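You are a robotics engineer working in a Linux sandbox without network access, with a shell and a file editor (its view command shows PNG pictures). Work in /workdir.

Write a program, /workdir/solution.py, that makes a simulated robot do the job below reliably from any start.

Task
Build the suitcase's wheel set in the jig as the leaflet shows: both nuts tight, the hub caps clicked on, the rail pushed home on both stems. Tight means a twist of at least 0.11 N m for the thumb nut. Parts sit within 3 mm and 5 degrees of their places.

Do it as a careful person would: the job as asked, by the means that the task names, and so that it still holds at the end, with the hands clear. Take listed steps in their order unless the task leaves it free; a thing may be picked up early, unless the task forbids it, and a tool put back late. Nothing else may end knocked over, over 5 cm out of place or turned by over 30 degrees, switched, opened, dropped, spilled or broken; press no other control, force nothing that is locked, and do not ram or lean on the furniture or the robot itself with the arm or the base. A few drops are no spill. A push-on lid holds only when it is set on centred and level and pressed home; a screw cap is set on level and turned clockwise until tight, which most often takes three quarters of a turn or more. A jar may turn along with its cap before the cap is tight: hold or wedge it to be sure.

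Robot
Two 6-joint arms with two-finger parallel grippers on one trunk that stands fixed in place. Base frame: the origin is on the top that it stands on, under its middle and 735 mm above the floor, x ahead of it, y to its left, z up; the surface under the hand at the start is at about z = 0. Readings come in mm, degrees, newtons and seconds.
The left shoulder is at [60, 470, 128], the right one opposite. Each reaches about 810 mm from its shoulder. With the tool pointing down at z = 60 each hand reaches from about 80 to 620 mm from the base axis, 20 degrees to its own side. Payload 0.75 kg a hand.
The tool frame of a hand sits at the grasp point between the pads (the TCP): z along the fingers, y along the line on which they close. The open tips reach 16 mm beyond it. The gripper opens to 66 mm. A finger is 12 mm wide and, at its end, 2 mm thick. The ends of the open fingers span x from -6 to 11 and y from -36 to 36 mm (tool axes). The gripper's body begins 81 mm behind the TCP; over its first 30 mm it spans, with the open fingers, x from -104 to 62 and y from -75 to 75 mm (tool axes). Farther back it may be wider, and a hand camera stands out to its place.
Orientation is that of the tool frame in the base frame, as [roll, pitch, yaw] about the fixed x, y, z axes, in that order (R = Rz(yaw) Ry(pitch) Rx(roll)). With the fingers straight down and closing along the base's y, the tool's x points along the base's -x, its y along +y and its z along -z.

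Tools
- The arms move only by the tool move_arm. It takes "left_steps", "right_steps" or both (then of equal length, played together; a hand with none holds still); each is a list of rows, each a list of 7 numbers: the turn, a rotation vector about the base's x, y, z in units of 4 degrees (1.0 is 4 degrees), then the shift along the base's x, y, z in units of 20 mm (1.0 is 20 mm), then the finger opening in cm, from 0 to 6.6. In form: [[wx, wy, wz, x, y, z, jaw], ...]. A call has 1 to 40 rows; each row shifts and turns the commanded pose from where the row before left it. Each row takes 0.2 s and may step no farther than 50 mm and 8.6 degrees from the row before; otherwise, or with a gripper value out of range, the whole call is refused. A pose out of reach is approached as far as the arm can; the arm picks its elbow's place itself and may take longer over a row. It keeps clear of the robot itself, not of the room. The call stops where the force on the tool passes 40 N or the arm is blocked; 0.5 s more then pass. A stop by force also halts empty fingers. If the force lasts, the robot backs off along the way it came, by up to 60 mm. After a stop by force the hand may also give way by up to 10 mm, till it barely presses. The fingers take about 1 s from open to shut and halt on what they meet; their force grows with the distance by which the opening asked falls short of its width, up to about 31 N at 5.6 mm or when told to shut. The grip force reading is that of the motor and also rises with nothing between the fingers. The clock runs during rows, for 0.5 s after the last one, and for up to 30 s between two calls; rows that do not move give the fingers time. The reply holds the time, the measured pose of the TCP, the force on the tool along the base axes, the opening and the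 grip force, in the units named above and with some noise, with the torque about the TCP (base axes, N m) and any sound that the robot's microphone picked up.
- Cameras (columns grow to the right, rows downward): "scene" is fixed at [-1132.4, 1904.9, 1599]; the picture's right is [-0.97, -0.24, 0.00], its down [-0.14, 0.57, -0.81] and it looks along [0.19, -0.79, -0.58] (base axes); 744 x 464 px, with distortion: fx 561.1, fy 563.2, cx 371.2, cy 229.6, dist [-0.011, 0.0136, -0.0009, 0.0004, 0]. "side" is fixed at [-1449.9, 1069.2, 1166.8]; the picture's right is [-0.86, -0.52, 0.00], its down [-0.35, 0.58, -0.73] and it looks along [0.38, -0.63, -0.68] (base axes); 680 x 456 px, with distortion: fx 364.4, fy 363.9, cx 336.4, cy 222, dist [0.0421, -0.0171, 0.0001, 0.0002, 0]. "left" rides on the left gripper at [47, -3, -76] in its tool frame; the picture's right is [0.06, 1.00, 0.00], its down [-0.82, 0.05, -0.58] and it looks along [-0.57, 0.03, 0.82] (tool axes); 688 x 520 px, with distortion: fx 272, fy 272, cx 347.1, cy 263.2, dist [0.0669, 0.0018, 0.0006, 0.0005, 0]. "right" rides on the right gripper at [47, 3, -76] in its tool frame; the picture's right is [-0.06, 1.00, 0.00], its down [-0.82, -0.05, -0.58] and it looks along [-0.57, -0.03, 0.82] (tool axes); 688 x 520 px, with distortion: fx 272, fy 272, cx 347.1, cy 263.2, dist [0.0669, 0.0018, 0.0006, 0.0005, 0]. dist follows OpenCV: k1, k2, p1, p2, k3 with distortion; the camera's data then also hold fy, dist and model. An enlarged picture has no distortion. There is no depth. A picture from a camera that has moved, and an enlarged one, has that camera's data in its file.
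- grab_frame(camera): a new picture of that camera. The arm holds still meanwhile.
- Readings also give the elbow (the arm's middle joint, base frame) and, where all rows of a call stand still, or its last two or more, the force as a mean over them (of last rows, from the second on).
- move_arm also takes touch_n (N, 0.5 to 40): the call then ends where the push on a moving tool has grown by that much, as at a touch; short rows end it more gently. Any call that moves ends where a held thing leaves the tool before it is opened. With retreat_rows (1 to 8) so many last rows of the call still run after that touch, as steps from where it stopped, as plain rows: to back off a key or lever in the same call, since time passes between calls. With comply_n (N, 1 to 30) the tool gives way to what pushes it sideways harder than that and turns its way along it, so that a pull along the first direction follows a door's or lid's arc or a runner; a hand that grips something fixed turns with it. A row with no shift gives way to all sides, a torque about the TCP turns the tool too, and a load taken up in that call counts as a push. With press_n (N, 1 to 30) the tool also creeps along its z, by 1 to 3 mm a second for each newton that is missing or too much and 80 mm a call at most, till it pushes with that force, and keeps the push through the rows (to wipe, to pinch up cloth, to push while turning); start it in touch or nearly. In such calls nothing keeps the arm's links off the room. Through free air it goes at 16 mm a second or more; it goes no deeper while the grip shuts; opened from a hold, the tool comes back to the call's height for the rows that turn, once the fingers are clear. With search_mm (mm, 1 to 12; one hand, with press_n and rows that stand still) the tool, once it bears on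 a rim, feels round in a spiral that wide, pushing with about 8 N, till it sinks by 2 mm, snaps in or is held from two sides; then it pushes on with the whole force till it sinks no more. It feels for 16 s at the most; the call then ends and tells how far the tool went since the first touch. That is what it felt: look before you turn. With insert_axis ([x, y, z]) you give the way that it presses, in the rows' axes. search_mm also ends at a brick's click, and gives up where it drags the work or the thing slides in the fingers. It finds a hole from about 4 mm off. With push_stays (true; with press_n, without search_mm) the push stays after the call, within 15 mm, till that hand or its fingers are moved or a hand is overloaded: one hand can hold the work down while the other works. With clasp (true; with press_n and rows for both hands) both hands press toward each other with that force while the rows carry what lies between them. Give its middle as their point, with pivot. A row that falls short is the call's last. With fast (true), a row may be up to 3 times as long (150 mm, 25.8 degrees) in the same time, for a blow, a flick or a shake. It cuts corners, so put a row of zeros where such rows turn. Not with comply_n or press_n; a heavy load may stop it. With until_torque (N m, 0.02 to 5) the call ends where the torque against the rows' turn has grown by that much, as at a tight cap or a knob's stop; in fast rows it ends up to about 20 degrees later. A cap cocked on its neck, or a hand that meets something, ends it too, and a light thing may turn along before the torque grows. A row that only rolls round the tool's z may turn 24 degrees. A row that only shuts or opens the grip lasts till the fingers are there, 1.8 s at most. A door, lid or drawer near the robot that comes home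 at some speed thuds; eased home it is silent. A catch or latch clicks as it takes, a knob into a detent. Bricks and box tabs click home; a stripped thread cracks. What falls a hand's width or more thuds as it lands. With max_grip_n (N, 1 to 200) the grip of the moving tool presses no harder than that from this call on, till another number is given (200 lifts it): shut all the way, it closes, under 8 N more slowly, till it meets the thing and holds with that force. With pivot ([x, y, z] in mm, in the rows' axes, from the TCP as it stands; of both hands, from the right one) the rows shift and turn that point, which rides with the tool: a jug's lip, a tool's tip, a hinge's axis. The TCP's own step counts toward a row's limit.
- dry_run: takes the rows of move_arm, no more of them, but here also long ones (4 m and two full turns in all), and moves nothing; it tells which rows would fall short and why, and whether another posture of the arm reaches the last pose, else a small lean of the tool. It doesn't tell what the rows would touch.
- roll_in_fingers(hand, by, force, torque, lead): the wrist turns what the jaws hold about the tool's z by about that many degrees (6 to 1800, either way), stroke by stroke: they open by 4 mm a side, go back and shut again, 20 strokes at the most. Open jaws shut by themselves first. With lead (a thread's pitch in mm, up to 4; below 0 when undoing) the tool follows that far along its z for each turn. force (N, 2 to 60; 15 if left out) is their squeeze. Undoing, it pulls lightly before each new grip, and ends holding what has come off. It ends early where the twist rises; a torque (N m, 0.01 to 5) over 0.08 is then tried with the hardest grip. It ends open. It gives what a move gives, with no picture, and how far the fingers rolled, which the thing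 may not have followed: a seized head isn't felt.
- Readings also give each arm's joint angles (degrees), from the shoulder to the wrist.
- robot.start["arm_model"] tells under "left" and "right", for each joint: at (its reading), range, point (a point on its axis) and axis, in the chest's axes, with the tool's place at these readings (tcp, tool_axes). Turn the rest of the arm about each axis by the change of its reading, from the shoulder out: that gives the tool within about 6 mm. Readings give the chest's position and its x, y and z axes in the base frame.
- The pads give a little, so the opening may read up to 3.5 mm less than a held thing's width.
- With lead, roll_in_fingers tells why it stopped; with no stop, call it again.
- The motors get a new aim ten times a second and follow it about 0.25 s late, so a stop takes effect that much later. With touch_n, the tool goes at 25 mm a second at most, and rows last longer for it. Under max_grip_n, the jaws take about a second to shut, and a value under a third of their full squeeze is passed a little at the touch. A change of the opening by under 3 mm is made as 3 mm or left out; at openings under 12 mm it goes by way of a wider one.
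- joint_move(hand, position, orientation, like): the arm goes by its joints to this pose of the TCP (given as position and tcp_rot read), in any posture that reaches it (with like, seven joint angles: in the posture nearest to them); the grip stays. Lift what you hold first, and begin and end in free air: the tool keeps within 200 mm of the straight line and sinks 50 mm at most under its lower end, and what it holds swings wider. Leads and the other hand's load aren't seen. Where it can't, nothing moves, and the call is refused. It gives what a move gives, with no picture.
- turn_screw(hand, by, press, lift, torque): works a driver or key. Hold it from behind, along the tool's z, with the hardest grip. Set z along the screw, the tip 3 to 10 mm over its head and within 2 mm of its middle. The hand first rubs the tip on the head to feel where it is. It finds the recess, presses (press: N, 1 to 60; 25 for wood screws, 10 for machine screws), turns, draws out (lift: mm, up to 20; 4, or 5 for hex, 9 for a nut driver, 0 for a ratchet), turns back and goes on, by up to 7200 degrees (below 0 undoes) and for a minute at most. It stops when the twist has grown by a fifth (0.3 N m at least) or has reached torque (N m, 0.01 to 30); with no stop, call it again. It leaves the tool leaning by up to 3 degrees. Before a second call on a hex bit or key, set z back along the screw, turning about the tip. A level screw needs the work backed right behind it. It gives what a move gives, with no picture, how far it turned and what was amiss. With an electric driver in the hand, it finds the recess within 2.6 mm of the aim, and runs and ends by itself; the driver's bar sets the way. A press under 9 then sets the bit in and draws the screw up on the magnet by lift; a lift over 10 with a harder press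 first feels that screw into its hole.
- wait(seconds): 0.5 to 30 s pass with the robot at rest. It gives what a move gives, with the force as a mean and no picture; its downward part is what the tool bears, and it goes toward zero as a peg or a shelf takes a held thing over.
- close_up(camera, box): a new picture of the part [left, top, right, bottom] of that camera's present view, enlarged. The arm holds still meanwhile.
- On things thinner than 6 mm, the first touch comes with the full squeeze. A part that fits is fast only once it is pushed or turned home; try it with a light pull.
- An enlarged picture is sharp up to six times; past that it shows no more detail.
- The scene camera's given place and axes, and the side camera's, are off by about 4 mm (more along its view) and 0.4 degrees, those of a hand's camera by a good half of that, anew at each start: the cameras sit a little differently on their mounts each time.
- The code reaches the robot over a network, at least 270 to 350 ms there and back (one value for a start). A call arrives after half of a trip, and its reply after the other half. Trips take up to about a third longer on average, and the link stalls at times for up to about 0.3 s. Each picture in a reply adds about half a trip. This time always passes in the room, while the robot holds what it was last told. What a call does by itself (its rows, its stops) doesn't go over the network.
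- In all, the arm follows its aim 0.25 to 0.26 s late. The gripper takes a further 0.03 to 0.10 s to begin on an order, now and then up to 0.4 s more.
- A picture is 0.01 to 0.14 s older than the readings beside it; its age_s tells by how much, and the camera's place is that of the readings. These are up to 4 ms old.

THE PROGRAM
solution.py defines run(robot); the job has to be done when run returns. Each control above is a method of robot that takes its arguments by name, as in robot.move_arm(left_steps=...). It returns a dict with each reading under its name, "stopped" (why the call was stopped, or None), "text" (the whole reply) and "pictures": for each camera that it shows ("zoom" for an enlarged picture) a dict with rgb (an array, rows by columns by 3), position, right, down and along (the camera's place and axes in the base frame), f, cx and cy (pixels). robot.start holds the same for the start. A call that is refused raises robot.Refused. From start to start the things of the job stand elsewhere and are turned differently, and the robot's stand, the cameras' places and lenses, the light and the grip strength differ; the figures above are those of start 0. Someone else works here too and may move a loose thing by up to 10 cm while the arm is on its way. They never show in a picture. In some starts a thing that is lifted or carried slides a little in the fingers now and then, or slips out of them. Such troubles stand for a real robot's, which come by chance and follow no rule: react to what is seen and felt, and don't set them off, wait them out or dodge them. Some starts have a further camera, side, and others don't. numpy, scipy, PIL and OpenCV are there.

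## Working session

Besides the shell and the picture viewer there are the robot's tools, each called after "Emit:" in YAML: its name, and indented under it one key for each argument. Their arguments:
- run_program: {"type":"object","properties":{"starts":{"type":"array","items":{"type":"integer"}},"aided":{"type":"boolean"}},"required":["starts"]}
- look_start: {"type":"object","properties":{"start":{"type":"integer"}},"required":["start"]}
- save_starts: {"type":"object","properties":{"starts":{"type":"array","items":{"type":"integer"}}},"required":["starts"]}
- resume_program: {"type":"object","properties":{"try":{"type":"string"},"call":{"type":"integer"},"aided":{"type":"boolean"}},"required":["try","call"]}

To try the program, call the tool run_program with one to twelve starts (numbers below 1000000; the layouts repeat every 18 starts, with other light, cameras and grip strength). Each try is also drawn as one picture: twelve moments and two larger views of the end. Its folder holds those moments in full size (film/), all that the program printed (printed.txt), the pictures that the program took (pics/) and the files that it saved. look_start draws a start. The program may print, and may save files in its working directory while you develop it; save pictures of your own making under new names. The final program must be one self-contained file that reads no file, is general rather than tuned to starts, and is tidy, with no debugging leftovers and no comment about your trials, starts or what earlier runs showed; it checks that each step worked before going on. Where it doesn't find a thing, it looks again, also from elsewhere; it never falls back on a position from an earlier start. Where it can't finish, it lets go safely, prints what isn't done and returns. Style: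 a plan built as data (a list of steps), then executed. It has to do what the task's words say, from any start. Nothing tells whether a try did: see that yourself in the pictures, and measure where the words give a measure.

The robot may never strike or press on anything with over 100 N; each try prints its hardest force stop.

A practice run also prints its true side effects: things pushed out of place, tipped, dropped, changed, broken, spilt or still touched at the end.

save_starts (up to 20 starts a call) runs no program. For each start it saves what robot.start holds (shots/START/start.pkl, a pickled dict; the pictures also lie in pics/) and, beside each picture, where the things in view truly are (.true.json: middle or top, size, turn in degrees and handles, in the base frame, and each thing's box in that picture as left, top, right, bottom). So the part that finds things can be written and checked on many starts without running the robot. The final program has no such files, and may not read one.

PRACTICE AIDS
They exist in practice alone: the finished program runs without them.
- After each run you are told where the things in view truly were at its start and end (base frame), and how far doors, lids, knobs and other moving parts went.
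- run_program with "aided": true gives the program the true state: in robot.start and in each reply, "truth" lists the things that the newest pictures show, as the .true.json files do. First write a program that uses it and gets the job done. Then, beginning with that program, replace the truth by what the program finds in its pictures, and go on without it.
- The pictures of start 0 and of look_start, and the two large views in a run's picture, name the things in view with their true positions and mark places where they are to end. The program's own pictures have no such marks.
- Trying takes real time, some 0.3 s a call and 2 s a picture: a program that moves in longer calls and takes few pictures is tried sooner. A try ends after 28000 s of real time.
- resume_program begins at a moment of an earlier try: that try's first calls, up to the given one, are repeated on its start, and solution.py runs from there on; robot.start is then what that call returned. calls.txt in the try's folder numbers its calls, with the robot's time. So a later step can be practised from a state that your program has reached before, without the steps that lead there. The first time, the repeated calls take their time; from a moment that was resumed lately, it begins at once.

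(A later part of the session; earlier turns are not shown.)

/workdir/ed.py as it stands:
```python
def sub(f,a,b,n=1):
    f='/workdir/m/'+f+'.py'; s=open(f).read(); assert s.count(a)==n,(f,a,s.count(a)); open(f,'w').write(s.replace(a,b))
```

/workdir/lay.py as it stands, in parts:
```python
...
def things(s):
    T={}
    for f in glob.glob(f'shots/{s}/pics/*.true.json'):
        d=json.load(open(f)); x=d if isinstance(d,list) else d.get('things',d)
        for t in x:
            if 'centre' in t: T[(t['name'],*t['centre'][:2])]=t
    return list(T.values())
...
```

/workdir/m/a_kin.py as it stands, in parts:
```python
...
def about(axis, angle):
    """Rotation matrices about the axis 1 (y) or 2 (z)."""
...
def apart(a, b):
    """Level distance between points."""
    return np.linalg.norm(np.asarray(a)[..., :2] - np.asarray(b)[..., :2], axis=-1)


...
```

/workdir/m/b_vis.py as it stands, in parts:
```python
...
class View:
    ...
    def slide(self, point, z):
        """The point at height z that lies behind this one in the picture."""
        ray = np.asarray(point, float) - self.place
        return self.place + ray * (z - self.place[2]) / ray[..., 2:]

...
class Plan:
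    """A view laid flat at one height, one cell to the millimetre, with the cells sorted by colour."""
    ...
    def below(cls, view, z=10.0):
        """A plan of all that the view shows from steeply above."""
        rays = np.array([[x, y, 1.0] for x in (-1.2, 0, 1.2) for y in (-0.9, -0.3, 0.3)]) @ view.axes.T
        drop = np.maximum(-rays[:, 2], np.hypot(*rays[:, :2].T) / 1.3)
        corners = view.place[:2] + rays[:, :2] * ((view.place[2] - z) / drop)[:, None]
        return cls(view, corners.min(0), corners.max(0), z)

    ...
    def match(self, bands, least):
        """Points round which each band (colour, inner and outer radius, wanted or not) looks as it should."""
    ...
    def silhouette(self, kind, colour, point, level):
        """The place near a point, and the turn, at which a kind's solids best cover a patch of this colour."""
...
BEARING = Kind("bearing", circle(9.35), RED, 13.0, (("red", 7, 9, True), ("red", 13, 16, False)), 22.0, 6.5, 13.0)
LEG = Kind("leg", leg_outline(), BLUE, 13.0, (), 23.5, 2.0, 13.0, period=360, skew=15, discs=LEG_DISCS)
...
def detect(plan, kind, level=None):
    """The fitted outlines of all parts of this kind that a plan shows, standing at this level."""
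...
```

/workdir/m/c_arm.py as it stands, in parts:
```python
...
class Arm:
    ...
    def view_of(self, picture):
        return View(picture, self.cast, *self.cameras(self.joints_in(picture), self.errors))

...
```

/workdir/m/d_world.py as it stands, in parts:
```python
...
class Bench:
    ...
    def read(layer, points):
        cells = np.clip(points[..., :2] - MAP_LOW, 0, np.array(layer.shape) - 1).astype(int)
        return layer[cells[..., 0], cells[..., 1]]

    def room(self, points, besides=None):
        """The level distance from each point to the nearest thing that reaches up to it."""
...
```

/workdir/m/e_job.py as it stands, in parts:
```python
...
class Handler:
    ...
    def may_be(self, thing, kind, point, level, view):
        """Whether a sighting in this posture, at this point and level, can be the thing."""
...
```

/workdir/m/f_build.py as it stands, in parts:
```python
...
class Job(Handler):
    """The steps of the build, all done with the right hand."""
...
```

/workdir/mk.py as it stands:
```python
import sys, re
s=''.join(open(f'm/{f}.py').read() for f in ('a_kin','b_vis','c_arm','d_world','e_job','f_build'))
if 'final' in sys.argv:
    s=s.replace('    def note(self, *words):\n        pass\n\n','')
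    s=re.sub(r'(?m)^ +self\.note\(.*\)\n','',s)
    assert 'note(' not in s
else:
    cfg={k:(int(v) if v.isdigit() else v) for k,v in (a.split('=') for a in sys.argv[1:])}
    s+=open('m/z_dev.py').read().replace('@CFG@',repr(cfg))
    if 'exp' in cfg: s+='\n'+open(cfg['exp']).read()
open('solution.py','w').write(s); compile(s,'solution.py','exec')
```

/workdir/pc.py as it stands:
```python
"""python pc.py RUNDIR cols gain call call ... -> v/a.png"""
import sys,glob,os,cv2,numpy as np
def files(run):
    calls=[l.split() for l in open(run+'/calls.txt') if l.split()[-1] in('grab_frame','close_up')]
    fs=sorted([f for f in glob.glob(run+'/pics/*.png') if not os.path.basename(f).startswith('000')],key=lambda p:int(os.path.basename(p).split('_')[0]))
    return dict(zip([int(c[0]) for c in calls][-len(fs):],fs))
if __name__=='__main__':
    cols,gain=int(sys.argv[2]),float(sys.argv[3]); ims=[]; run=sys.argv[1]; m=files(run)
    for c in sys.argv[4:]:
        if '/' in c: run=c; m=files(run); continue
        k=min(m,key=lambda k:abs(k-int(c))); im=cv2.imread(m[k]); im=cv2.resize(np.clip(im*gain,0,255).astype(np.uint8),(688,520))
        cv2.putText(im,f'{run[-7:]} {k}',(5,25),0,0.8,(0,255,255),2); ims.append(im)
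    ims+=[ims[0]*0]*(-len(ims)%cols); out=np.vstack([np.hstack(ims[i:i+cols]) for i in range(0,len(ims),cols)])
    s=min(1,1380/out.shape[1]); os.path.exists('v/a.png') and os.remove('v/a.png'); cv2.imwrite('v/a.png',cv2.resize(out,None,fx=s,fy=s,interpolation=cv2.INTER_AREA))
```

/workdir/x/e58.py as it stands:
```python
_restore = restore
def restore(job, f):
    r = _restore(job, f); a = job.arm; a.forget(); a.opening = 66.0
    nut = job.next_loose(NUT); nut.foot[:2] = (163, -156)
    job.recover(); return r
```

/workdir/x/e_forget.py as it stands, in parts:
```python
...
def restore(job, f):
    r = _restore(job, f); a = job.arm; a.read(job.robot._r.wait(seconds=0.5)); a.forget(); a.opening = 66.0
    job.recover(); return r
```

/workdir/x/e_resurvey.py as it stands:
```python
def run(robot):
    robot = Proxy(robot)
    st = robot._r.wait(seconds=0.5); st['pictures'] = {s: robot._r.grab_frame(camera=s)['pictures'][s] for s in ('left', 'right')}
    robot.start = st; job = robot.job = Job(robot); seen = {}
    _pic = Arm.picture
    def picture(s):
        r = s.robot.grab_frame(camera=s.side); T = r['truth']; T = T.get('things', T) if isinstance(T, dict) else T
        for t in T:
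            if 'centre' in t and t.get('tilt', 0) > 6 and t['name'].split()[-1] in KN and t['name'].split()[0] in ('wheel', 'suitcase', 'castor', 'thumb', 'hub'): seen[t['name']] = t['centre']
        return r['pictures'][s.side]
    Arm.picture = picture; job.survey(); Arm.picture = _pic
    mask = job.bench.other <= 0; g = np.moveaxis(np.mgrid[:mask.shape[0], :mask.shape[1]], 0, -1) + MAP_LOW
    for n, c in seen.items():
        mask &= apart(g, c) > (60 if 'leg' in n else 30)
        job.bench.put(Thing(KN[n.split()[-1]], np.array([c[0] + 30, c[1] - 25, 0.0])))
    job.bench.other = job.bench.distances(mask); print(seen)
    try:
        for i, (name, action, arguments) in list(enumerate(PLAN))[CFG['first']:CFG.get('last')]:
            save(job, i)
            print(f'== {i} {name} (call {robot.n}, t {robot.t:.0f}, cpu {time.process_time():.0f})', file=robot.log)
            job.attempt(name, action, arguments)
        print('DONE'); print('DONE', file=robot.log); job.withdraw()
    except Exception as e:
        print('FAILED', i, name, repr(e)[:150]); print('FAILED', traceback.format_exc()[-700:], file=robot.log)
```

```bash
cd /workdir && cat t_sil.py; ls runs/056_start200/ ; sed -n '540,556p' runs/056_start200/calls.txt; python pc.py runs/056_start200 2 1.3 543 545 548 551
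```

```text
import sys, json, glob, time, cv2, numpy as np, solution as S
from pc import files
S.LEAST = 0.35
def load(f):
    j = json.load(open(f[:-4] + '.json')); p = {k: np.array(v) if isinstance(v, list) else v for k, v in j.items()}
    p['rgb'] = cv2.imread(f)[..., ::-1].copy(); return p
def views(run, names):
    cast = {s: S.colour_cast([load(f) for f in sorted(glob.glob(f'{run}/pics/0[0-9][0-9]_{s}.png'))[1:14]]) for s in ('left', 'right')}
    for n in names:
        p = load(f'{run}/pics/{n}.png'); yield n, S.View(p, cast[n.split('_')[1]], p['position'], S.camera_axes(p))
if __name__ == '__main__':
    m = files('runs/050_start208'); ims = []
    for run, names, kind, at in (('runs/050_start208', [m[k].split('/')[-1][:-4] for k in (141, 144, 146)], S.LYING_AXLE, (500, -391)),
                             ('runs/049_start200', ['505_right', '508_right', '510_right'], S.EDGED_LEG, (248, 38)),
                             ('runs/049_start201', ['663_right', '666_right', '669_right'], S.ON_RIM[S.BEARING], (188, -185))):
        for n, v in views(run, names):
            plan = S.Plan.below(v); t = time.time(); fits = S.detect(plan, kind, 0)
            print(run[-3:], n, f'{time.time()-t:.1f}s', [(f.centre[:2].round().tolist(), int(f.yaw), round(float(f.share), 2)) for f in sorted(fits, key=lambda f: -f.share)[:4]])
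            q = S.Plan.around(v, at, 75); cells = np.moveaxis(np.mgrid[:150, :150, :1], 0, -1)[:, :, 0] + q.corner
            rgb = np.clip(v.sample(v.rgb, cells) * 1.3, 0, 255).astype(np.uint8)[..., ::-1]
            mask = np.dstack([q.colours['off table'] * 255] * 3).astype(np.uint8); mask[~q.seen] = 100
            ims.append(cv2.resize(np.hstack([rgb, mask]), None, fx=1.5, fy=1.5))
    cv2.imwrite('v/a.png', np.vstack([np.hstack(ims[i:i + 3]) for i in (0, 3, 6)]))
calls.txt
film
film.png
log.txt
moves.txt
pics
printed.txt
solution.py
state8.pkl.gz
540 1006.1 s grab_frame
541 1010.0 s move_arm
542 1010.3 s grab_frame
543 1042.4 s move_arm
544 1043.5 s joint_move
545 1048.8 s move_arm
546 1049.2 s grab_frame
547 1052.2 s move_arm
548 1054.5 s move_arm
549 1054.8 s grab_frame
550 1063.6 s move_arm
551 1064.0 s grab_frame
552 1066.6 s joint_move
553 1074.9 s move_arm
554 1075.3 s grab_frame
555 1082.9 s move_arm
556 1083.2 s grab_frame
```

View /workdir/v/a.png

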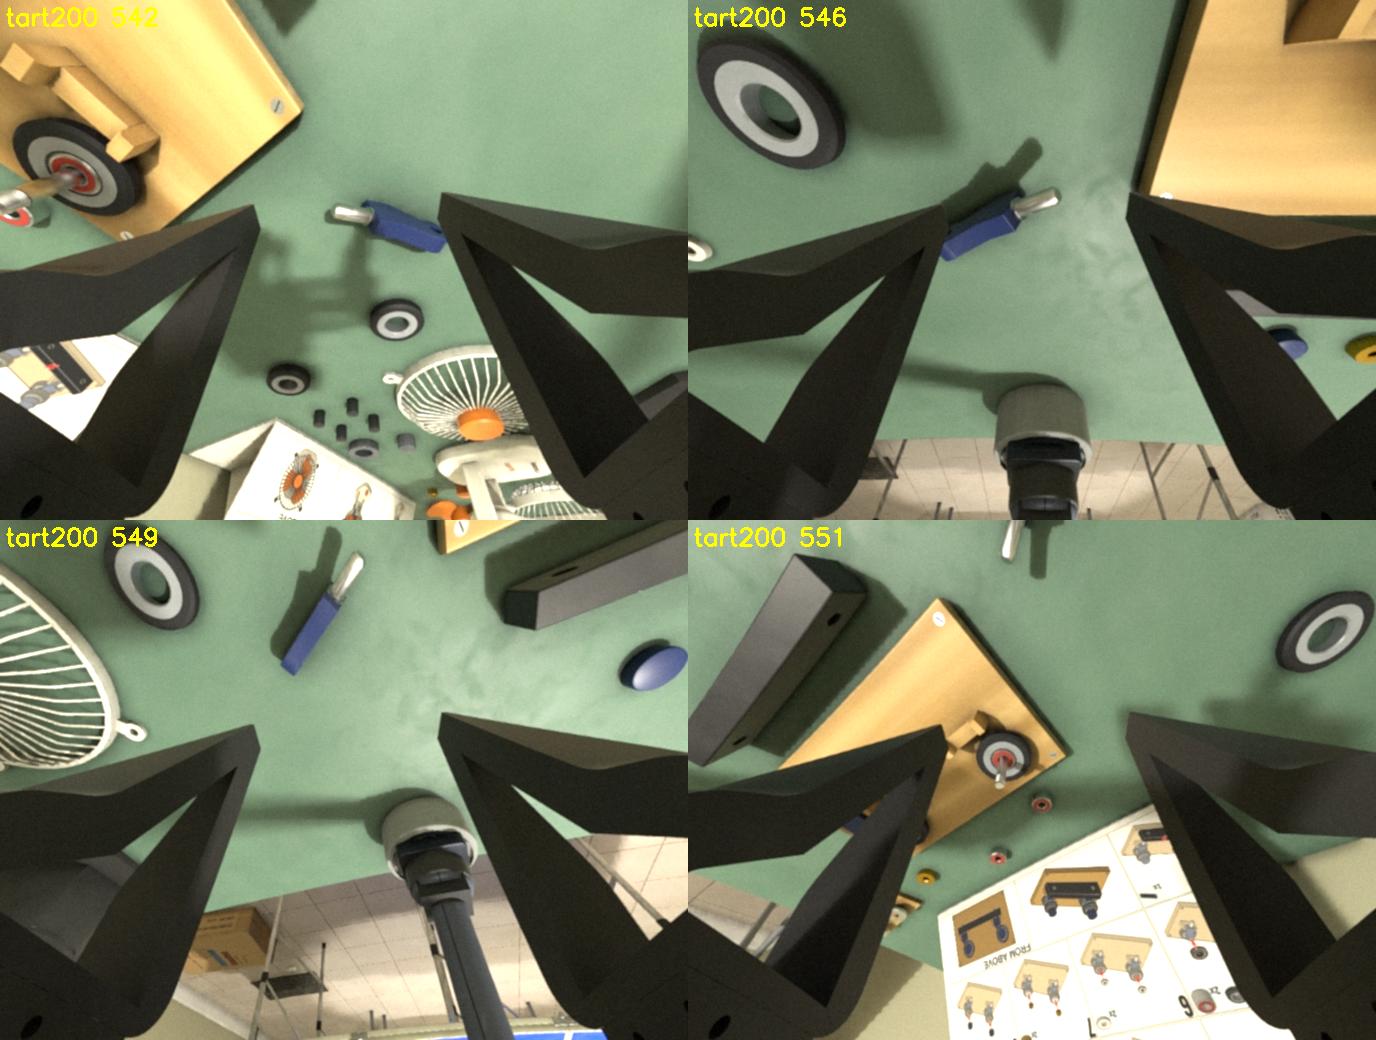

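```bash
cd /workdir && cat > off.py <<'EOF'
"""offline helper: job with a saved state and the pictures of a run"""
import json, cv2, numpy as np, solution as S, io
from pc import files
def load(f):
    j = json.load(open(f[:-4] + '.json')); p = {k: np.array(v) if isinstance(v, list) else v for k, v in j.items()}
    p['rgb'] = cv2.imread(f)[..., ::-1].copy(); return p
class R:
    n = 0; log = io.StringIO(); Refused = KeyError
    start = {f'{s}_{k}': v for s, y in (('left', 470), ('right', -305)) for k, v in (('tcp_rot', [180, 0, 180]), ('position', [300, y, 300]), ('finger_gap', 66))}
def job_of(state):
    job = S.Job(R()); S.restore(job, state); return job
def view(job, run, call):
    f = files(run)[call]; side = 'left' if 'left' in f else 'right'
    return job.arms[side].view_of(load(f))
EOF
cat > t_edge.py <<'EOF'
from off import *
run = 'runs/056_start200'; job = job_of(run + '/state8.pkl.gz'); thing = job.bench.things[0]; print(thing.kind.name, thing.foot)
for c in (542, 546, 549):
    v = view(job, run, c); plan = S.Plan.below(v); kind = S.EDGED_LEG
    clear = 14 + kind.height / 2
    spots = plan.match((("off table", 0, 3, True), ("off table", clear, clear + 6, False)), 0.33)
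    print(c, 'spots', [s[:2].round().tolist() for s in spots if S.apart(s, (248, 38)) < 70])
    for s in spots:
        if S.apart(s, (248, 38)) < 70:
            f = plan.silhouette(kind, 'off table', s, 0); print('  ', f.centre, f.yaw, f.share, job.may_be(thing, kind, f.centre, 0, v), job.bench.room(v.slide(f.centre, np.arange(3, 80, 12)[:, None]), thing), job.bench.read(job.bench.cover, f.centre))
print([(t.kind.name, t.foot.round().tolist()) for t in job.bench.things])
EOF
python t_edge.py
```

```text
leg [278.  13.   0.]
542 spots [[254.0, 35.0]]
   [256.78  24.09  15.  ] 125.0 0.49291828 False [ -8.73  -3.55 120.03 114.   134.97 133.71 132.68] 0.09918213
546 spots [[223.0, -23.0], [247.0, 33.0], [244.0, -23.0]]
   [226.02 -39.05  15.  ] 30.0 0.19983827 True [ 40.16  36.19  63.    69.94 116.15 111.38 107.04] 0.14672852
   [256.61  24.92  15.  ] 120.0 0.50625616 False [ -3.64  -4.38 127.97 129.35 127.66 123.46 119.35] 0.09918213
   [242.67 -33.32  15.  ] 245.0 0.20647983 True [ 30.78  26.97  73.98  80.56 107.32 103.98 101.  ] 0.18811035
549 spots [[245.0, 44.0]]
   [245.87  41.02  15.  ] 120.0 0.7724089 False [ -2.46  -3.78 137.99 136.96 155.06 153.51 151.97] 0.09918213
[('leg', [278.0, 13.0, 0.0]), ('cap', [222.0, -480.0, 0.0]), ('nut', [132.0, -266.0, 0.0]), ('cap', [131.0, -198.0, 0.0]), ('rail', [212.0, -195.0, 0.0]), ('washer', [484.0, -402.0, 18.0]), ('nut', [464.0, -319.0, 0.0]), ('washer', [495.0, -463.0, 18.0]), ('bearing', [379.0, -107.0, 0.0]), ('bearing', [385.0, -92.0, 0.0]), ('bearing', [493.0, -208.0, 0.0]), ('bearing', [455.0, -107.0, 0.0]), ('leg', [234.0, 70.0, 0.0]), ('wheel', [299.0, 140.0, 0.0]), ('wheel', [455.0, 159.0, 0.0]), ('castor', [378.0, -242.0, 0.0]), ('castor', [377.0, -92.0, 0.0])]
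```

```bash
cd /workdir && cat > x/e_edge.py <<'EOF'
_restore = restore
def restore(job, f):
    r = _restore(job, f); t = job.bench.things[0]
    job.bench.things = [t] + [u for u in job.bench.things[1:] if u.kind is not LEG and not (u.kind is BEARING and apart(u.foot, (377, -94)) < 30)]
    return r
EOF
sed -i 's/^        job.bench.put(Thing(KN/        job.bench.things = [t for t in job.bench.things if apart(t.foot, c) > (45 if "leg" in n else 20) and (t.kind is STACK or apart(t.foot, job.stations).min() > 30)]\n        job.bench.put(Thing(KN/' x/e_resurvey.py
python mk.py resume=runs/056_start200/state8.pkl.gz exp=x/e_edge.py last=9
```

```text
(no output)
```

Emit:
resume_program:
  try: "056_start200"
  call: 542
  aided: true

```text
start 200: the program ran to its end; ended at 1334 s after 180 calls; force stops 0; side effects: none; picture: runs/057_start200/film.png
truly, at the start (base frame, mm): wheel axle middle [394.0, -454.0, 31.0], turned -56.0 degrees; suitcase wheel middle [138.0, -64.0, 6.0], turned 48.0 degrees; wheel bearing middle [268.0, -16.0, 7.0], turned 168.0 degrees; suitcase wheel middle [274.0, 43.0, 6.0], turned -167.0 degrees; castor leg middle [421.0, 46.0, 7.0], turned -14.0 degrees; wheel washer middle [480.0, -405.0, 20.0], turned -80.0 degrees; wheel axle middle [345.0, -462.0, 31.0], turned 5.0 degrees; wheel bearing middle [267.0, -360.0, 7.0], turned -165.0 degrees; suitcase wheel middle [455.0, 157.0, 6.0], turned 66.0 degrees; wheel bearing middle [453.0, -109.0, 7.0], turned 166.0 degrees; suitcase wheel middle [299.0, 138.0, 6.0], turned -70.0 degrees; castor leg middle [144.0, 156.0, 7.0], turned 99.0 degrees; wheel washer middle [491.0, -466.0, 20.0], turned -80.0 degrees; castor rail middle [212.0, -192.0, 22.0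], turned -89.0 degrees; hub cap middle [217.0, -480.0, 6.0], turned 137.0 degrees; thumb nut middle [461.0, -322.0, 5.0], turned 3.0 degrees
truly, at the end (base frame, mm): wheel axle middle [375.0, -94.0, 43.0], turned -30.0 degrees; wheel bearing middle [490.0, -211.0, 7.0], turned -54.0 degrees; suitcase wheel middle [376.0, -243.0, 26.0], turned -30.0 degrees; suitcase wheel middle [375.0, -95.0, 26.0], turned 126.0 degrees; castor leg middle [343.0, -101.0, 40.0], turned -89.0 degrees; wheel washer middle [480.0, -405.0, 20.0], turned -80.0 degrees; suitcase wheel middle [455.0, 157.0, 6.0], turned 66.0 degrees; wheel bearing middle [453.0, -109.0, 7.0], turned 166.0 degrees; suitcase wheel middle [299.0, 138.0, 6.0], turned -70.0 degrees; castor leg middle [343.0, -250.0, 40.0], turned -90.0 degrees; wheel washer middle [491.0, -466.0, 20.0], turned -80.0 degrees; castor rail middle [212.0, -192.0, 22.0], turned -89.0 degrees; hub cap middle [217.0, -480.0, 6.0], turned 137.0 degrees; thumb nut middle [461.0, -322.0, 5.0], turned 3.0 degrees; hub cap middle [129.0, -197.0, 6.0], turned -111.0 degrees; fan stand middle [330.0, 495.0, 91.0], turned -90.0 degrees
Setback in 'leg 2': found the leg on its edge instead.
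Setback in 'leg 2': the leg on its edge cannot be taken.
DONE
```

```bash
cd /workdir && cat runs/057_start200/log.txt | grep -v dry_run | cut -c1-150 | head -60
```

```text
== 8 leg 2 (call 86, t 0, cpu 1)
86 grasp leg right 0.15 [15. 0. 0.]
  TILTED 90 leg[248,38,18]z[-16.0,52.0]t90
90 sight leg on its edge [247.62 39.3 0. ] 40.18 125.00 0.00 0.82
90 SETBACK found the leg on its edge instead
92 grasp leg on its edge right 0.18 [125. 0. 0.]
94 sight leg on its edge [247.98 39.57 0. ] 0.45 125.00 0.00 0.75
102 at grasp [-0.83 -2.65 -2.25 -0.02 -0.77 0.58]
103 gap 12.10 [-0.73 -2.55 -2.25 -0.02 -0.77 0.58]
103 set down [ 322.4 -392.47 23.72 16.46 -0.08 0.28] -2.55 202
112 grasp leg on its edge right 0.00 [ 16.41 0. -73.59]
  TILTED 114 leg[320,-393,18]z[-16.0,52.0]t90
114 sight leg on its edge [ 318.51 -393.26 0. ] 6.25 195.00 0.00 0.75
114 grasp leg on its edge right 0.00 [15. 0. 0.]
116 sight leg on its edge [ 320.85 -392.45 0. ] 2.48 195.00 0.00 0.75
126 at grasp [-0.07 -1.05 0.56 -0.01 -0.16 -0.51]
127 gap 11.80 [-0.17 -1.16 0.36 -0.01 -0.19 -0.41]
127 set down [ 323.65 -392.31 26.35 41.46 0.23 -0.26] -3.74 203
136 grasp leg on its edge right 0.00 [-138.72 0. -228.72]
  TILTED 139 leg[334,-387,18]z[-16.0,52.0]t90
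139 sight leg on its edge [ 342.86 -380.84 0. ] 14.59 40.00 0.00 0.82
139 grasp leg on its edge right 0.03 [40. 0. 0.]
143 sight leg on its edge [ 331.99 -390.82 0. ] 14.75 220.00 0.00 0.77
143 grasp leg on its edge right 0.03 [40. 0. 0.]
146 sight leg on its edge [ 334.91 -388.46 0. ] 3.76 220.00 0.00 0.78
153 at grasp [ 1.37 0.88 1.22 0.19 0.07 -0.92]
154 gap 11.80 [-0.02 0.24 -0.01 0.19 -0.11 -0.42]
154 set down [ 336.11 -391.91 25.99 40.78 0.16 -0.19] -3.74 204
161 SETBACK the leg on its edge cannot be taken
164 grasp leg on its edge right 0.00 [-139.61 0. -229.61]
  TILTED 166 leg[336,-393,18]z[-16.0,52.0]t90
166 sight leg on its edge [ 346.18 -386.12 0. ] 11.63 40.00 0.00 0.84
166 grasp leg on its edge right 0.03 [40. 0. 0.]
169 sight leg on its edge [ 339.86 -391.04 0. ] 8.01 40.00 0.00 0.80
179 at grasp [ 0.01 0.63 -1.17 -0.32 0.45 -0.02]
180 gap 12.10 [-0.79 0.63 -2.39 -0.32 0.39 0.19]
180 set down [ 335.8 -392.06 23.6 15.78 0.03 -0.1 ] -3.99 201
189 grasp leg on its edge right 0.00 [ 16.01 0. -73.99]
191 sight leg on its edge [ 339.67 -391.73 0. ] 1.04 15.00 0.00 0.79
196 at grasp [-0.16 0.34 -0.45 0.07 -0.02 -0.03]
197 gap 12.10 [-0.36 0.34 -0.86 0.07 -0.05 0.07]
202 tipped [ 0.55 0.43 0.81 -0.01 0.68 -0.28]
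208 grasp leg right 0.01 [29.99 0. 0. ]
211 sight leg [ 369.86 -376.95 0. ] 32.67 -0.65 0.01 0.81
211 grasp leg right 0.00 [14.35 0. 0. ]
214 sight leg [ 369.93 -377.16 0. ] 0.23 -0.68 0.27 0.98
218 at grasp [ 0.29 -1.72 -1.1 0.16 -0.18 -0.1 ]
219 gap 22.30 [ 0.09 -1.83 -1.41 0.15 -0.21 -0.01]
    truth leg[334,-385,7]z[0.0,13.0]t0
220 measure leg z 0.01 ([-0.53 -0.01 0. ] -1.84 0.07 0.77 6.47)
220 bore [-0.1 -0.1 13. ]
    truth wheel[375,-95,26]z[20.0,32.0]t0 leg[343,-101,100]z[91.0,110.0]t4
224 measure leg z 95.69 ([0.22 0.31 0. ] 1.54 -0.28 0.87 12.22)
224 bore [-0.8 -0.3 13. ]
227 engaged [0.93 1.32 1.22]
228 dipped [0.83 1.43 0.92]
    truth wheel[375,-95,26]z[20.0,32.0]t0 leg[344,-101,96]z[86.0,105.0]t3
232 measure leg z 90.46 ([0.64 0.58 0. ] 0.11 -0.22 0.87 11.10)
232 bore [-0.7 -0.3 13. ]
240 engaged [0.42 2.62 3.02]
```

```bash
cd /workdir && cat > /tmp/p1.py <<'EOF'
from ed import sub
sub('b_vis', '''        window = cv2.getRectSubPix(self.colours[colour] + np.float32(0.5) * ~self.seen, (181, 181), (point - self.corner)[1::-1].tolist())
''', '''        window, blue = (cv2.getRectSubPix(layer + np.float32(0.5) * ~self.seen, (181, 181), (point - self.corner)[1::-1].tolist())
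                        for layer in (self.colours[colour], self.colours["blue"]))
''')
sub('b_vis', '''            shape = np.zeros((141, 141), np.uint8)
            for solid in kind.solids:
                corners = self.view.slide(foot + solid @ about(2, yaw).T, point[2]) - point + 70
                cv2.fillConvexPoly(shape, cv2.convexHull(np.int32(16 * corners[:, 1::-1])), 1, shift=4)
            rim = cv2.dilate(shape, np.ones((9, 9))) - shape
            scores = cv2.matchTemplate(window, np.float32(shape / shape.sum() - rim / rim.sum()), cv2.TM_CCORR)
''', '''            pieces = np.zeros((len(kind.solids), 141, 141), np.uint8)
            for piece, solid in zip(pieces, kind.solids):
                corners = self.view.slide(foot + solid @ about(2, yaw).T, point[2]) - point + 70
                cv2.fillConvexPoly(piece, cv2.convexHull(np.int32(16 * corners[:, 1::-1])), 1, shift=4)
            shape = pieces.max(0)
            rim, stem = cv2.dilate(shape, np.ones((9, 9))) - shape, shape - pieces[0]
            scores = cv2.matchTemplate(window, np.float32(shape / shape.sum() - rim / rim.sum()), cv2.TM_CCORR)
            if kind.proper is LEG:  # its two ends differ in colour alone
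                scores -= 0.3 * cv2.matchTemplate(blue, np.float32(stem / (stem.sum() + 1)), cv2.TM_CCORR)
''')
EOF
python /tmp/p1.py; python mk.py; cat > t_edge.py <<'EOF'
from off import *
run = 'runs/057_start200'; job = job_of('runs/056_start200/state8.pkl.gz')
m = files(run)
for c in [k for k in m if k > 542][:12]:
    if 'zoom' in m[c]: continue
    v = view(job, run, c); plan = S.Plan.below(v)
    print(c - 456, [(f.centre[:2].round().tolist(), int(f.yaw), round(float(f.share), 2)) for f in S.detect(plan, S.EDGED_LEG, 0)])
EOF
python t_edge.py; tail -22 runs/057_start200/log.txt | cut -c1-150
```

```text
91 [([248.0, 39.0], 125, 0.8)]
95 [([249.0, 37.0], 120, 0.74)]
115 [([325.0, -391.0], 15, 0.76)]
117 [([324.0, -392.0], 20, 0.75)]
140 [([344.0, -381.0], 40, 0.82)]
144 [([340.0, -385.0], 45, 0.78)]
147 [([336.0, -387.0], 40, 0.76)]
167 [([346.0, -386.0], 40, 0.86)]
170 [([340.0, -391.0], 40, 0.8)]
192 [([344.0, -391.0], 15, 0.78)]
212 []
215 []
224 bore [-0.8 -0.3 13. ]
227 engaged [0.93 1.32 1.22]
228 dipped [0.83 1.43 0.92]
    truth wheel[375,-95,26]z[20.0,32.0]t0 leg[344,-101,96]z[86.0,105.0]t3
232 measure leg z 90.46 ([0.64 0.58 0. ] 0.11 -0.22 0.87 11.10)
232 bore [-0.7 -0.3 13. ]
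240 engaged [0.42 2.62 3.02]
241 dipped [-0.28 1.96 0.49]
    truth wheel[375,-95,26]z[20.0,32.0]t0 leg[344,-101,99]z[89.0,109.0]t4
245 measure leg z 93.60 ([0.77 0.5 0. ] 0.14 -0.21 0.81 11.52)
245 bore [-0.7 -0.2 13. ]
248 engaged [-0.75 -0.27 1. ]
249 dipped [-1.39 -1.69 -4.85]
250 sunk 62.00 excess 1.27 off [-0.21 -0.54 -0.06 0.02 -0.12] [3. 3. 4.]
251 sunk 48.00 excess 2.25 off [-0.34 -0.92 -0.01 0.02 -0.11] [-1. -1. 2.]
252 sunk 32.50 excess 3.63 off [ 0.21 -0.28 0.03 0.16 -0.17] [2. 2. 3.]
    truth wheel[375,-95,26]z[20.0,32.0]t0 leg[343,-101,40]z[33.0,46.0]t0
259 measure leg z 33.00 ([-0.8 -0.12 0. ] 0.56 0.06 0.79 10.85)
    truth wheel[375,-95,26]z[20.0,32.0]t0 bearing[453,-109,7]z[0.0,13.0]t0
261 measure leg z 33.00 ([-0.37 -0.28 0. ] 0.95 -0.03 0.60 10.32)
261 inspect leg [-0.34 -0.15 -1.05] 0.95
DONE
```

```bash
cd /workdir && (cat x/e_edge.py; echo "EDGED_LEG.tipping.toward = 90.0") > x/e_edge2.py && python mk.py resume=runs/056_start200/state8.pkl.gz exp=x/e_edge2.py last=9
```

```text
(no output)
```

Emit:
resume_program:
  try: "056_start200"
  call: 542
  aided: true

```text
start 200: the program ran to its end; ended at 1255 s after 132 calls; force stops 0; side effects: none; picture: runs/058_start200/film.png
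truly, at the start (base frame, mm): wheel axle middle [394.0, -454.0, 31.0], turned -56.0 degrees; suitcase wheel middle [138.0, -64.0, 6.0], turned 48.0 degrees; wheel bearing middle [268.0, -16.0, 7.0], turned 168.0 degrees; suitcase wheel middle [274.0, 43.0, 6.0], turned -167.0 degrees; castor leg middle [421.0, 46.0, 7.0], turned -14.0 degrees; wheel washer middle [480.0, -405.0, 20.0], turned -80.0 degrees; wheel axle middle [345.0, -462.0, 31.0], turned 5.0 degrees; wheel bearing middle [267.0, -360.0, 7.0], turned -165.0 degrees; suitcase wheel middle [455.0, 157.0, 6.0], turned 66.0 degrees; wheel bearing middle [453.0, -109.0, 7.0], turned 166.0 degrees; suitcase wheel middle [299.0, 138.0, 6.0], turned -70.0 degrees; castor leg middle [144.0, 156.0, 7.0], turned 99.0 degrees; wheel washer middle [491.0, -466.0, 20.0], turned -80.0 degrees; castor rail middle [212.0, -192.0, 22.0], turned -89.0 degrees; hub cap middle [217.0, -480.0, 6.0], turned 137.0 degrees; thumb nut middle [461.0, -322.0, 5.0], turned 3.0 degrees
truly, at the end (base frame, mm): wheel axle middle [375.0, -94.0, 43.0], turned -30.0 degrees; wheel bearing middle [490.0, -211.0, 7.0], turned -54.0 degrees; suitcase wheel middle [375.0, -244.0, 26.0], turned -31.0 degrees; suitcase wheel middle [375.0, -94.0, 26.0], turned 126.0 degrees; castor leg middle [343.0, -100.0, 40.0], turned -90.0 degrees; wheel washer middle [480.0, -405.0, 20.0], turned -80.0 degrees; suitcase wheel middle [455.0, 157.0, 6.0], turned 66.0 degrees; wheel bearing middle [453.0, -109.0, 7.0], turned 166.0 degrees; suitcase wheel middle [299.0, 138.0, 6.0], turned -70.0 degrees; castor leg middle [342.0, -250.0, 40.0], turned -91.0 degrees; wheel washer middle [491.0, -466.0, 20.0], turned -80.0 degrees; castor rail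 middle [212.0, -192.0, 22.0], turned -89.0 degrees; hub cap middle [217.0, -480.0, 6.0], turned 137.0 degrees; thumb nut middle [461.0, -322.0, 5.0], turned 3.0 degrees; hub cap middle [129.0, -197.0, 6.0], turned -111.0 degrees; fan stand middle [330.0, 495.0, 91.0], turned -90.0 degrees
Setback in 'leg 2': found the leg on its edge instead.
Setback in 'leg 2': found the upturned leg instead.
DONE
```

```bash
cd /workdir && cat runs/058_start200/log.txt | grep -v dry_run | cut -c1-150 | head -50
```

```text
== 8 leg 2 (call 86, t 0, cpu 1)
86 grasp leg right 0.15 [15. 0. 0.]
  TILTED 90 leg[248,38,18]z[-16.0,52.0]t90
90 sight leg on its edge [247.44 39.31 0. ] 40.32 125.00 0.00 0.82
90 SETBACK found the leg on its edge instead
92 grasp leg on its edge right 0.18 [125. 0. 0.]
94 sight leg on its edge [248.87 37.55 0. ] 2.26 125.00 0.00 0.74
100 at grasp [-0.45 0.91 0.53 -0.11 0.24 0.09]
101 gap 12.10 [-0.92 -0.91 -1.92 -0.12 -0.5 0.4 ]
101 set down [239.92 27.79 24.06 70.13 -0.17 0.06] -3.96 202
110 grasp leg on its edge right 0.00 [ 70.24 0. 160.24]
  TILTED 112 leg[238,30,18]z[-16.0,52.0]t90
112 sight leg on its edge [238.69 30.68 0. ] 1.63 70.00 0.00 0.76
116 at grasp [ 0.1 -0.58 0.2 0.03 0.1 -0.33]
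117 gap 12.10 [-0.1 -0.69 -0.11 0.03 0.04 -0.2 ]
123 tipped [ 0.45 0.26 1.09 -0.02 0.44 -0.12]
129 grasp leg right 0.01 [84.98 0. 0. ]
  TILTED 132 leg[244,28,7]z[0.0,13.0]t180
132 sight upturned leg [254.17 59.61 0. ] 32.17 83.17 0.08 0.83
132 SETBACK found the upturned leg instead
134 grasp upturned leg right 0.32 [68.17 8. 68.17]
136 sight upturned leg [254.04 59.11 0. ] 0.52 83.03 0.06 0.98
139 at grasp [-0.19 -0.39 -0.94 -0.25 0.01 0.22]
140 gap 22.30 [ 2.43 -0.97 -1.03 -0.26 -0.1 -0.07]
    truth leg[245,27,7]z[0.0,13.0]t180
  TILTED 141 leg[245,27,7]z[0.0,13.0]t180
141 measure upturned leg z 0.00 ([-0.48 -0.34 0. ] -2.49 -0.09 0.69 11.03)
141 set down [ 334.66 -403.56 16.26 -36.55 -4.72 -6.37] -1.94 25
150 grasp upturned leg right 0.00 [-38.65 -40. -38.65]
  TILTED 154 leg[308,-387,7]z[0.0,13.0]t180
154 sight upturned leg [ 336.48 -403.01 0. ] 1.95 336.79 -0.28 0.65
164 at grasp [ 0.34 0.89 -1.78 -0. -0.03 -0.13]
165 gap 22.30 [ 0.33 0.89 -2.09 -0.04 0.06 -0.19]
    truth leg[308,-386,7]z[0.0,13.0]t180
  TILTED 166 leg[308,-386,7]z[0.0,13.0]t180
166 measure upturned leg z 0.00 ([ 1.31 -1.09 0. ] 1.04 0.04 0.69 8.51)
172 tipped [ 0.64 0.4 0.63 1.16 -0.06 -1.11]
178 grasp leg right 0.02 [-6.01 0. 0. ]
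181 sight leg [ 310.95 -376.73 0. ] 41.58 94.51 -0.15 0.92
181 grasp leg right 0.47 [109.51 0. 0. ]
184 sight leg [ 311.1 -377.59 0. ] 0.88 93.87 0.37 0.96
189 at grasp [ 0.01 -0.21 0.48 0.15 0.05 -0.33]
190 gap 22.30 [-0.58 -0.32 -0.34 0.16 -0.01 -0.14]
    truth leg[316,-410,7]z[0.0,13.0]t0
191 measure leg z -0.00 ([ 0.56 -0.09 0. ] -0.01 0.20 0.75 5.20)
191 bore [-0.7 -0.6 13. ]
    truth bearing[374,-95,27]z[20.0,33.0]t0 wheel[375,-95,26]z[20.0,32.0]t0 leg[342,-102,102]z[94.0,110.0]t2
195 measure leg z 95.77 ([ 0.34 -0.79 0. ] 0.59 -0.07 0.94 11.17)
195 bore [-0.4 -0.2 13. ]
200 engaged [-0.05 0.26 1.43]
```

```bash
cd /workdir && python mk.py exp=x/e_resurvey.py first=9 last=10
```

```text
(no output)
```

Emit:
resume_program:
  try: "049_start201"
  call: 610
  aided: true

```text
start 201: the program ran to its end; ended at 1536 s after 288 calls; force stops 0; side effects: none; picture: runs/059_start201/film.png
truly, at the start (base frame, mm): wheel axle middle [485.0, -297.0, 31.0], turned 120.0 degrees; suitcase wheel middle [358.0, 8.0, 6.0], turned -4.0 degrees; wheel bearing middle [498.0, -209.0, 7.0], turned -138.0 degrees; suitcase wheel middle [536.0, 167.0, 6.0], turned 93.0 degrees; castor leg middle [375.0, 81.0, 7.0], turned -80.0 degrees; wheel washer middle [405.0, -389.0, 20.0], turned -90.0 degrees; wheel axle middle [304.0, -465.0, 31.0], turned 78.0 degrees; wheel bearing middle [187.0, -170.0, 7.0], turned -170.0 degrees; suitcase wheel middle [268.0, 106.0, 6.0], turned 145.0 degrees; wheel bearing middle [394.0, -319.0, 7.0], turned -46.0 degrees; suitcase wheel middle [122.0, 72.0, 6.0], turned -100.0 degrees; castor leg middle [488.0, 86.0, 7.0], turned 65.0 degrees; wheel washer middle [405.0, -451.0, 20.0], turned -90.0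 degrees; castor rail middle [130.0, -114.0, 22.0], turned 90.0 degrees; thumb nut middle [523.0, -494.0, 5.0], turned 64.0 degrees; hub cap middle [228.0, -410.0, 6.0], turned 86.0 degrees
truly, at the end (base frame, mm): wheel axle middle [375.0, -94.0, 43.0], turned 90.0 degrees; wheel bearing middle [244.0, 38.0, 7.0], turned -37.0 degrees; suitcase wheel middle [375.0, -94.0, 26.0], turned -63.0 degrees; wheel bearing middle [498.0, -209.0, 7.0], turned -138.0 degrees; suitcase wheel middle [536.0, 167.0, 6.0], turned 93.0 degrees; castor leg middle [342.0, -251.0, 40.0], turned -90.0 degrees; wheel washer middle [405.0, -389.0, 20.0], turned -90.0 degrees; wheel axle middle [375.0, -244.0, 43.0], turned 90.0 degrees; wheel bearing middle [375.0, -244.0, 27.0], turned 132.0 degrees; suitcase wheel middle [244.0, 38.0, 6.0], turned 145.0 degrees; wheel bearing middle [375.0, -94.0, 27.0], turned -135.0 degrees; suitcase wheel middle [375.0, -244.0, 26.0], turned 178.0 degrees; castor leg middle [342.0, -101.0, 40.0], turned -90.0 degrees; wheel washer middle [405.0, -451.0, 20.0], turned -90.0 degrees; castor rail middle [129.0, -113.0, 22.0], turned 89.0 degrees; thumb nut middle [523.0, -494.0, 5.0], turned 64.0 degrees
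{'wheel bearing': [188.0, -185.0, 11.0]}
Setback in 'upper bearing 1': found the bearing on its rim instead.
Setback in 'upper bearing 1': the bearing on its rim cannot be taken.
Setback in 'upper bearing 1': the right arm stopped short: stopped in row 6 (right hand): the held thing left the tool; the commanded pose is now the measured one.
Setback in 'upper bearing 1': found the bearing on its rim instead.
DONE
```

```bash
cd /workdir && cat runs/059_start201/log.txt | grep -v dry_run | cut -c1-150 | head -50; python mk.py resume=runs/045_start58/state16.pkl.gz exp=x/e58.py last=17
```

```text
  TILTED 5 bearing[188,-185,11]z[-3.0,25.0]t90
32 calibrated left 23 0.03 [ 0.01 -0.1 0.11 -3.55 0.74 -2.6 -2. 0.5 1.23 0.12 0.01 -0.27 0.09]
86 calibrated right 60 0.05 [ 0.01 -0.28 -0. -0.15 2.64 2.17 0.44 2.11 5.1 -0.09 0.16 -0.12 0.23]
86 aligned [ 1.08 -0.79] 85
86 jig [ 330.31 -179.34 18. ] -0.87 ((cap 220.00 -412.00) (cap 137.00 -279.00) (washer 396.00 -456.00) (washer 397.00 -394.00) (rail 122.00 -106.00) (
== 9 upper bearing 1 (call 86, t 1090, cpu 49)
86 grasp wheel right 0.00 [70.14 0. 0. ]
86 grasp bearing right 0.01 [48.71 0. 0. ]
90 sight bearing on its rim [ 183.44 -187.93 0. ] 41.00 10.00 0.00 0.60
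90 SETBACK found the bearing on its rim instead
92 grasp wheel right 0.00 [70.14 0. 0. ]
92 grasp bearing on its rim right 0.19 [10. 0. 0.]
94 sight bearing on its rim [ 183.73 -187.46 0. ] 0.56 110.00 0.00 0.75
99 at grasp [-0.68 -1.05 -0.18 0.09 0.21 0.17]
100 gap 20.40 [-0.8 -1.24 -0.57 0.09 0.17 0.27]
100 set down [ 310.96 -367.45 19.94 -27.96 0.09 0.17] -0.90 35
109 grasp bearing on its rim right 1.85 [-27.9 -40. -27.9]
  TILTED 112 bearing[319,-369,11]z[-5.0,26.0]t90
112 sight bearing on its rim [ 312.41 -372.19 0. ] 4.41 45.00 0.00 0.82
112 grasp bearing on its rim right 0.26 [-45. 0. 0.]
116 sight bearing on its rim [ 311.45 -372.06 0. ] 0.97 150.00 0.00 0.83
120 at grasp [-1.51 -0.1 -0.45 -0.12 -0.25 0.13]
121 gap 20.40 [-1.71 -0.2 -0.62 -0.12 -0.29 0.26]
121 set down [ 310.78 -367.35 19.87 -27.96 0.04 0.07] -1.51 35
128 grasp bearing on its rim right 1.90 [-27.8 -40. -27.8]
  TILTED 132 bearing[319,-365,11]z[-4.0,26.0]t90
132 sight bearing on its rim [ 312.29 -367.98 0. ] 0.91 45.00 0.00 0.85
132 grasp bearing on its rim right 0.27 [-45. 0. 0.]
135 sight bearing on its rim [ 310.86 -369.57 0. ] 2.14 155.00 0.00 0.85
135 grasp bearing on its rim right 0.13 [-25. 0. 0.]
138 sight bearing on its rim [ 312.2 -367.96 0. ] 2.10 150.00 0.00 0.83
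141 at grasp [-0.25 0.37 -0.38 -0.02 -0.14 -0.07]
142 gap 20.70 [-0.47 0.3 -0.57 -0.02 -0.09 0.03]
142 set down [ 311.51 -367.74 19.93 -27.96 -0.01 -0.02] -1.58 35
149 SETBACK the bearing on its rim cannot be taken
152 grasp wheel right 0.00 [70.14 0. 0. ]
152 grasp bearing on its rim right 2.26 [-27.7 -40. -27.7]
  TILTED 154 bearing[317,-367,11]z[-4.0,26.0]t90
154 sight bearing on its rim [ 309.97 -369.85 0. ] 1.26 150.00 0.00 0.83
157 at grasp [-1.13 0.82 0.54 0.22 -0.06 -0.36]
158 gap 20.70 [-1.71 0.73 -0.32 0.18 -0.1 -0.12]
  #159 move_arm: stopped in row 6 (right hand): the held thing left the tool; the commanded pose is now the measured one
159 SETBACK the right arm stopped short: stopped in row 6 (right hand): the held thing left the tool; the commanded pose is now the measured one
163 grasp wheel right 0.00 [70.14 0. 0. ]
163 grasp bearing on its rim right 1.55 [-30. -40. -30.]
165 sight bearing on its rim [ 283.42 -360.88 0. ] 29.13 115.00 0.00 0.70
165 grasp bearing on its rim right 0.47 [115. 0. 0.]
168 sight bearing on its rim [ 285.16 -360.33 0. ] 1.82 130.00 0.00 0.77
171 at grasp [-0.81 -1.01 -0.44 0.08 0.2 -0.16]
172 gap 20.70 [-0.91 -1.31 -0.92 0.08 0.14 -0.09]
```

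Emit:
resume_program:
  try: "045_start58"
  call: 807
  aided: true

```text
start 58: the program ran to its end; ended at 1892 s after 188 calls; force stops 0; side effects: none; picture: runs/060_start58/film.png
truly, at the start (base frame, mm): wheel axle middle [268.0, -382.0, 31.0], turned -85.0 degrees; wheel bearing middle [379.0, 113.0, 7.0], turned 12.0 degrees; suitcase wheel middle [451.0, -120.0, 6.0], turned -79.0 degrees; wheel bearing middle [514.0, 128.0, 7.0], turned 179.0 degrees; suitcase wheel middle [268.0, 152.0, 6.0], turned -154.0 degrees; castor leg middle [402.0, 12.0, 7.0], turned 40.0 degrees; wheel washer middle [370.0, -427.0, 20.0], turned -91.0 degrees; wheel axle middle [431.0, -408.0, 31.0], turned -146.0 degrees; wheel bearing middle [119.0, -163.0, 7.0], turned -85.0 degrees; suitcase wheel middle [162.0, -29.0, 6.0], turned -7.0 degrees; wheel bearing middle [457.0, -264.0, 7.0], turned -43.0 degrees; suitcase wheel middle [246.0, -3.0, 6.0], turned -94.0 degrees; castor leg middle [400.0, 163.0, 7.0], turned 93.0 degrees; wheel washer middle [368.0, -489.0, 20.0], turned -91.0 degrees; castor rail middle [218.0, -203.0, 22.0], turned -91.0 degrees; thumb nut middle [172.0, -125.0, 5.0], turned -159.0 degrees
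truly, at the end (base frame, mm): wheel axle middle [375.0, -244.0, 43.0], turned -95.0 degrees; wheel bearing middle [375.0, -244.0, 53.0], turned -77.0 degrees; suitcase wheel middle [375.0, -244.0, 52.0], turned -102.0 degrees; wheel bearing middle [375.0, -94.0, 53.0], turned 73.0 degrees; suitcase wheel middle [375.0, -94.0, 52.0], turned 128.0 degrees; castor leg middle [343.0, -251.0, 40.0], turned -90.0 degrees; wheel washer middle [375.0, -94.0, 61.0], turned 40.0 degrees; wheel axle middle [375.0, -94.0, 43.0], turned -155.0 degrees; wheel bearing middle [375.0, -244.0, 27.0], turned -171.0 degrees; suitcase wheel middle [376.0, -244.0, 26.0], turned -90.0 degrees; wheel bearing middle [375.0, -94.0, 27.0], turned -77.0 degrees; suitcase wheel middle [376.0, -94.0, 26.0], turned -166.0 degrees; castor leg middle [343.0, -101.0, 40.0], turned -89.0 degrees; wheel washer middle [375.0, -244.0, 61.0], turned 170.0 degrees; castor rail middle [218.0, -203.0, 22.0], turned -91.0 degrees; thumb nut middle [375.0, -94.0, 68.0], turned 133.0 degrees
Setback in 'thumb nut 2': the nut is upside down.
Setback in 'thumb nut 2': found the nut on its rim instead.
Setback in 'thumb nut 2': found the nut on its rim instead.
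DONE
```

```bash
cd /workdir && cat runs/060_start58/log.txt | grep -v dry_run | cut -c1-150 | head -60
```

```text
== 16 thumb nut 2 (call 796, t 1480, cpu 1)
797 grasp nut right 0.00 [71.84 0. 0. ]
  TILTED 799 nut[162,-157,5]z[0.0,9.0]t180
799 sight nut [ 165.32 -155.53 0. ] 2.37 0.00 -0.16 1.00
805 at grasp [-0.46 -0.71 -1.86 0.18 0.17 0.18]
806 gap 24.60 [ 1.52 -1.81 -2.17 -0.31 -0.1 -0.04]
    truth nut[164,-157,5]z[0.0,9.0]t180
  TILTED 807 nut[164,-157,5]z[0.0,9.0]t180
807 measure nut z 0.00 ([0.09 0.49 0. ] 0.00 -0.23 0.94 26.52)
    truth bearing[375,-95,53]z[46.0,59.0]t0 wheel[375,-95,52]z[46.0,58.0]t0 washer[375,-94,61]z[59.0,63.0]t0 bearing[375,-95,27]z[20.0,33.0]t0 wheel[3
  TILTED 811 nut[376,-95,101]z[96.0,106.0]t180
811 measure nut z 96.46 ([-0.17 -0. 0. ] 0.00 -0.27 0.77 22.52)
813 engaged [ 0.21 -0.72 -0.91]
814 dipped [-0.38 -1.04 -4.76]
816 sunk 70.00 excess -6.39 off [-0.99 -1.87 -0.02 -0.42 0.48] [1. 2. 5.]
819 SETBACK the nut is upside down
820 set down [ 442.62 -405.07 15.49 34.75 -0.05 0.07] -2.69 72
832 grasp upturned nut right 0.00 [-36.67 -40. -36.67]
  TILTED 834 nut[438,-408,5]z[0.0,9.0]t180
834 sight nut on its rim [ 445.78 -407.11 0. ] 4.03 130.00 0.00 0.71
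834 SETBACK found the nut on its rim instead
836 grasp nut on its rim right 4.75 [-50. -40. -50.]
838 sight nut on its rim [ 444.88 -405.99 0. ] 1.44 135.00 0.00 0.78
843 at grasp [ 0.36 0.28 -1.05 0.28 0.08 0.01]
844 gap 23.70 [ 0.05 0.38 -2.06 0.31 -0.01 0.08]
854 tipped [ 2.11 2.53 6.43 -1. 0.23 -0.65]
860 grasp nut right 0.00 [8.27 0. 0. ]
  TILTED 863 nut[449,-414,13]z[-5.0,31.0]t90
863 sight nut on its rim [ 454.55 -410.69 0. ] 2.58 130.00 0.00 0.86
863 SETBACK found the nut on its rim instead
865 grasp nut on its rim right 5.93 [-50. -40. -50.]
867 sight nut on its rim [ 454.34 -410.27 0. ] 0.47 135.00 0.00 0.89
873 at grasp [ 0.74 -0.27 -2.52 0.09 -0.37 -0.12]
874 gap 24.00 [ 0.64 -0.18 -3.02 -0.01 -0.32 -0.17]
881 tipped [ 0.33 0.01 2.14 0.57 -0.27 -0.75]
887 grasp nut right 0.00 [7.16 0. 0. ]
890 sight nut [ 454.22 -409.07 0. ] 14.25 0.00 -0.15 1.00
890 grasp nut right 0.00 [8.79 0. 0. ]
893 sight nut [ 454.15 -409.06 0. ] 0.07 0.00 -0.15 1.00
896 at grasp [ 0.37 0.43 -0.68 0.23 0.04 -0.14]
897 gap 24.30 [ 0.07 0.53 -1.49 0.23 0.01 -0.04]
    truth nut[449,-412,5]z[0.0,9.0]t0
898 measure nut z 0.00 ([0.19 0.31 0. ] -0.00 -0.25 0.85 23.96)
    truth bearing[375,-94,53]z[46.0,59.0]t0 wheel[375,-94,52]z[46.0,58.0]t0 washer[375,-94,61]z[59.0,63.0]t0 bearing[375,-95,27]z[20.0,33.0]t0 wheel[3
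902 measure nut z 94.84 ([-0.08 -0.08 0. ] -0.00 -0.28 0.75 22.34)
911 engaged [0.06 0.19 0.99]
912 dipped [-0.23 -0.71 -2.99]
914 sunk 70.00 excess 0.69 off [ 0.05 -0.17 -0.01 -0.01 -0.25] [ 1. 3. 16.]
925 stroke [ -0.2 0.37 0.32 -309.56 -0.11 0.47] 24.30 0.02
930 stroke [ -0.3 0.67 1.14 -309.56 0.11 0.52] 24.60 -0.01
941 stroke [ -0.72 -0.24 -0.35 -309.25 -0.01 -0.07] 24.30 0.05
946 stroke [ -0.52 0.36 0.47 -309.65 0.19 -0.1 ] 24.00 0.01
951 stroke [ -1.13 1.17 0.99 -309.95 0.38 -0.13] 24.60 0.06
961 stroke [ 0. 0.16 -0.35 -310.06 0.06 0.24] 24.60 0.03
  #966 move_arm: stopped in row 8 (right hand): the torque grew by the amount asked; the commanded pose is now the measured one
966 stroke [ 0.6 -0.43 0.84 -53.34 -0.07 0.23] 24.00 -0.05
970 creep [0.05 0.15 0.25 0.22]
    truth bearing[375,-94,53]z[46.0,59.0]t0 wheel[375,-94,52]z[46.0,58.0]t0 washer[375,-94,61]z[59.0,63.0]t0 bearing[375,-94,27]z[20.0,33.0]t0 wheel[3
975 measure nut z 63.50 ([-0.79 0.02 0. ] -0.00 -0.26 0.79 43.34)
    truth bearing[375,-94,53]z[46.0,59.0]t0 wheel[375,-94,52]z[46.0,58.0]t0 washer[375,-94,61]z[59.0,63.0]t0 bearing[375,-94,27]z[20.0,33.0]t0 wheel[3
```

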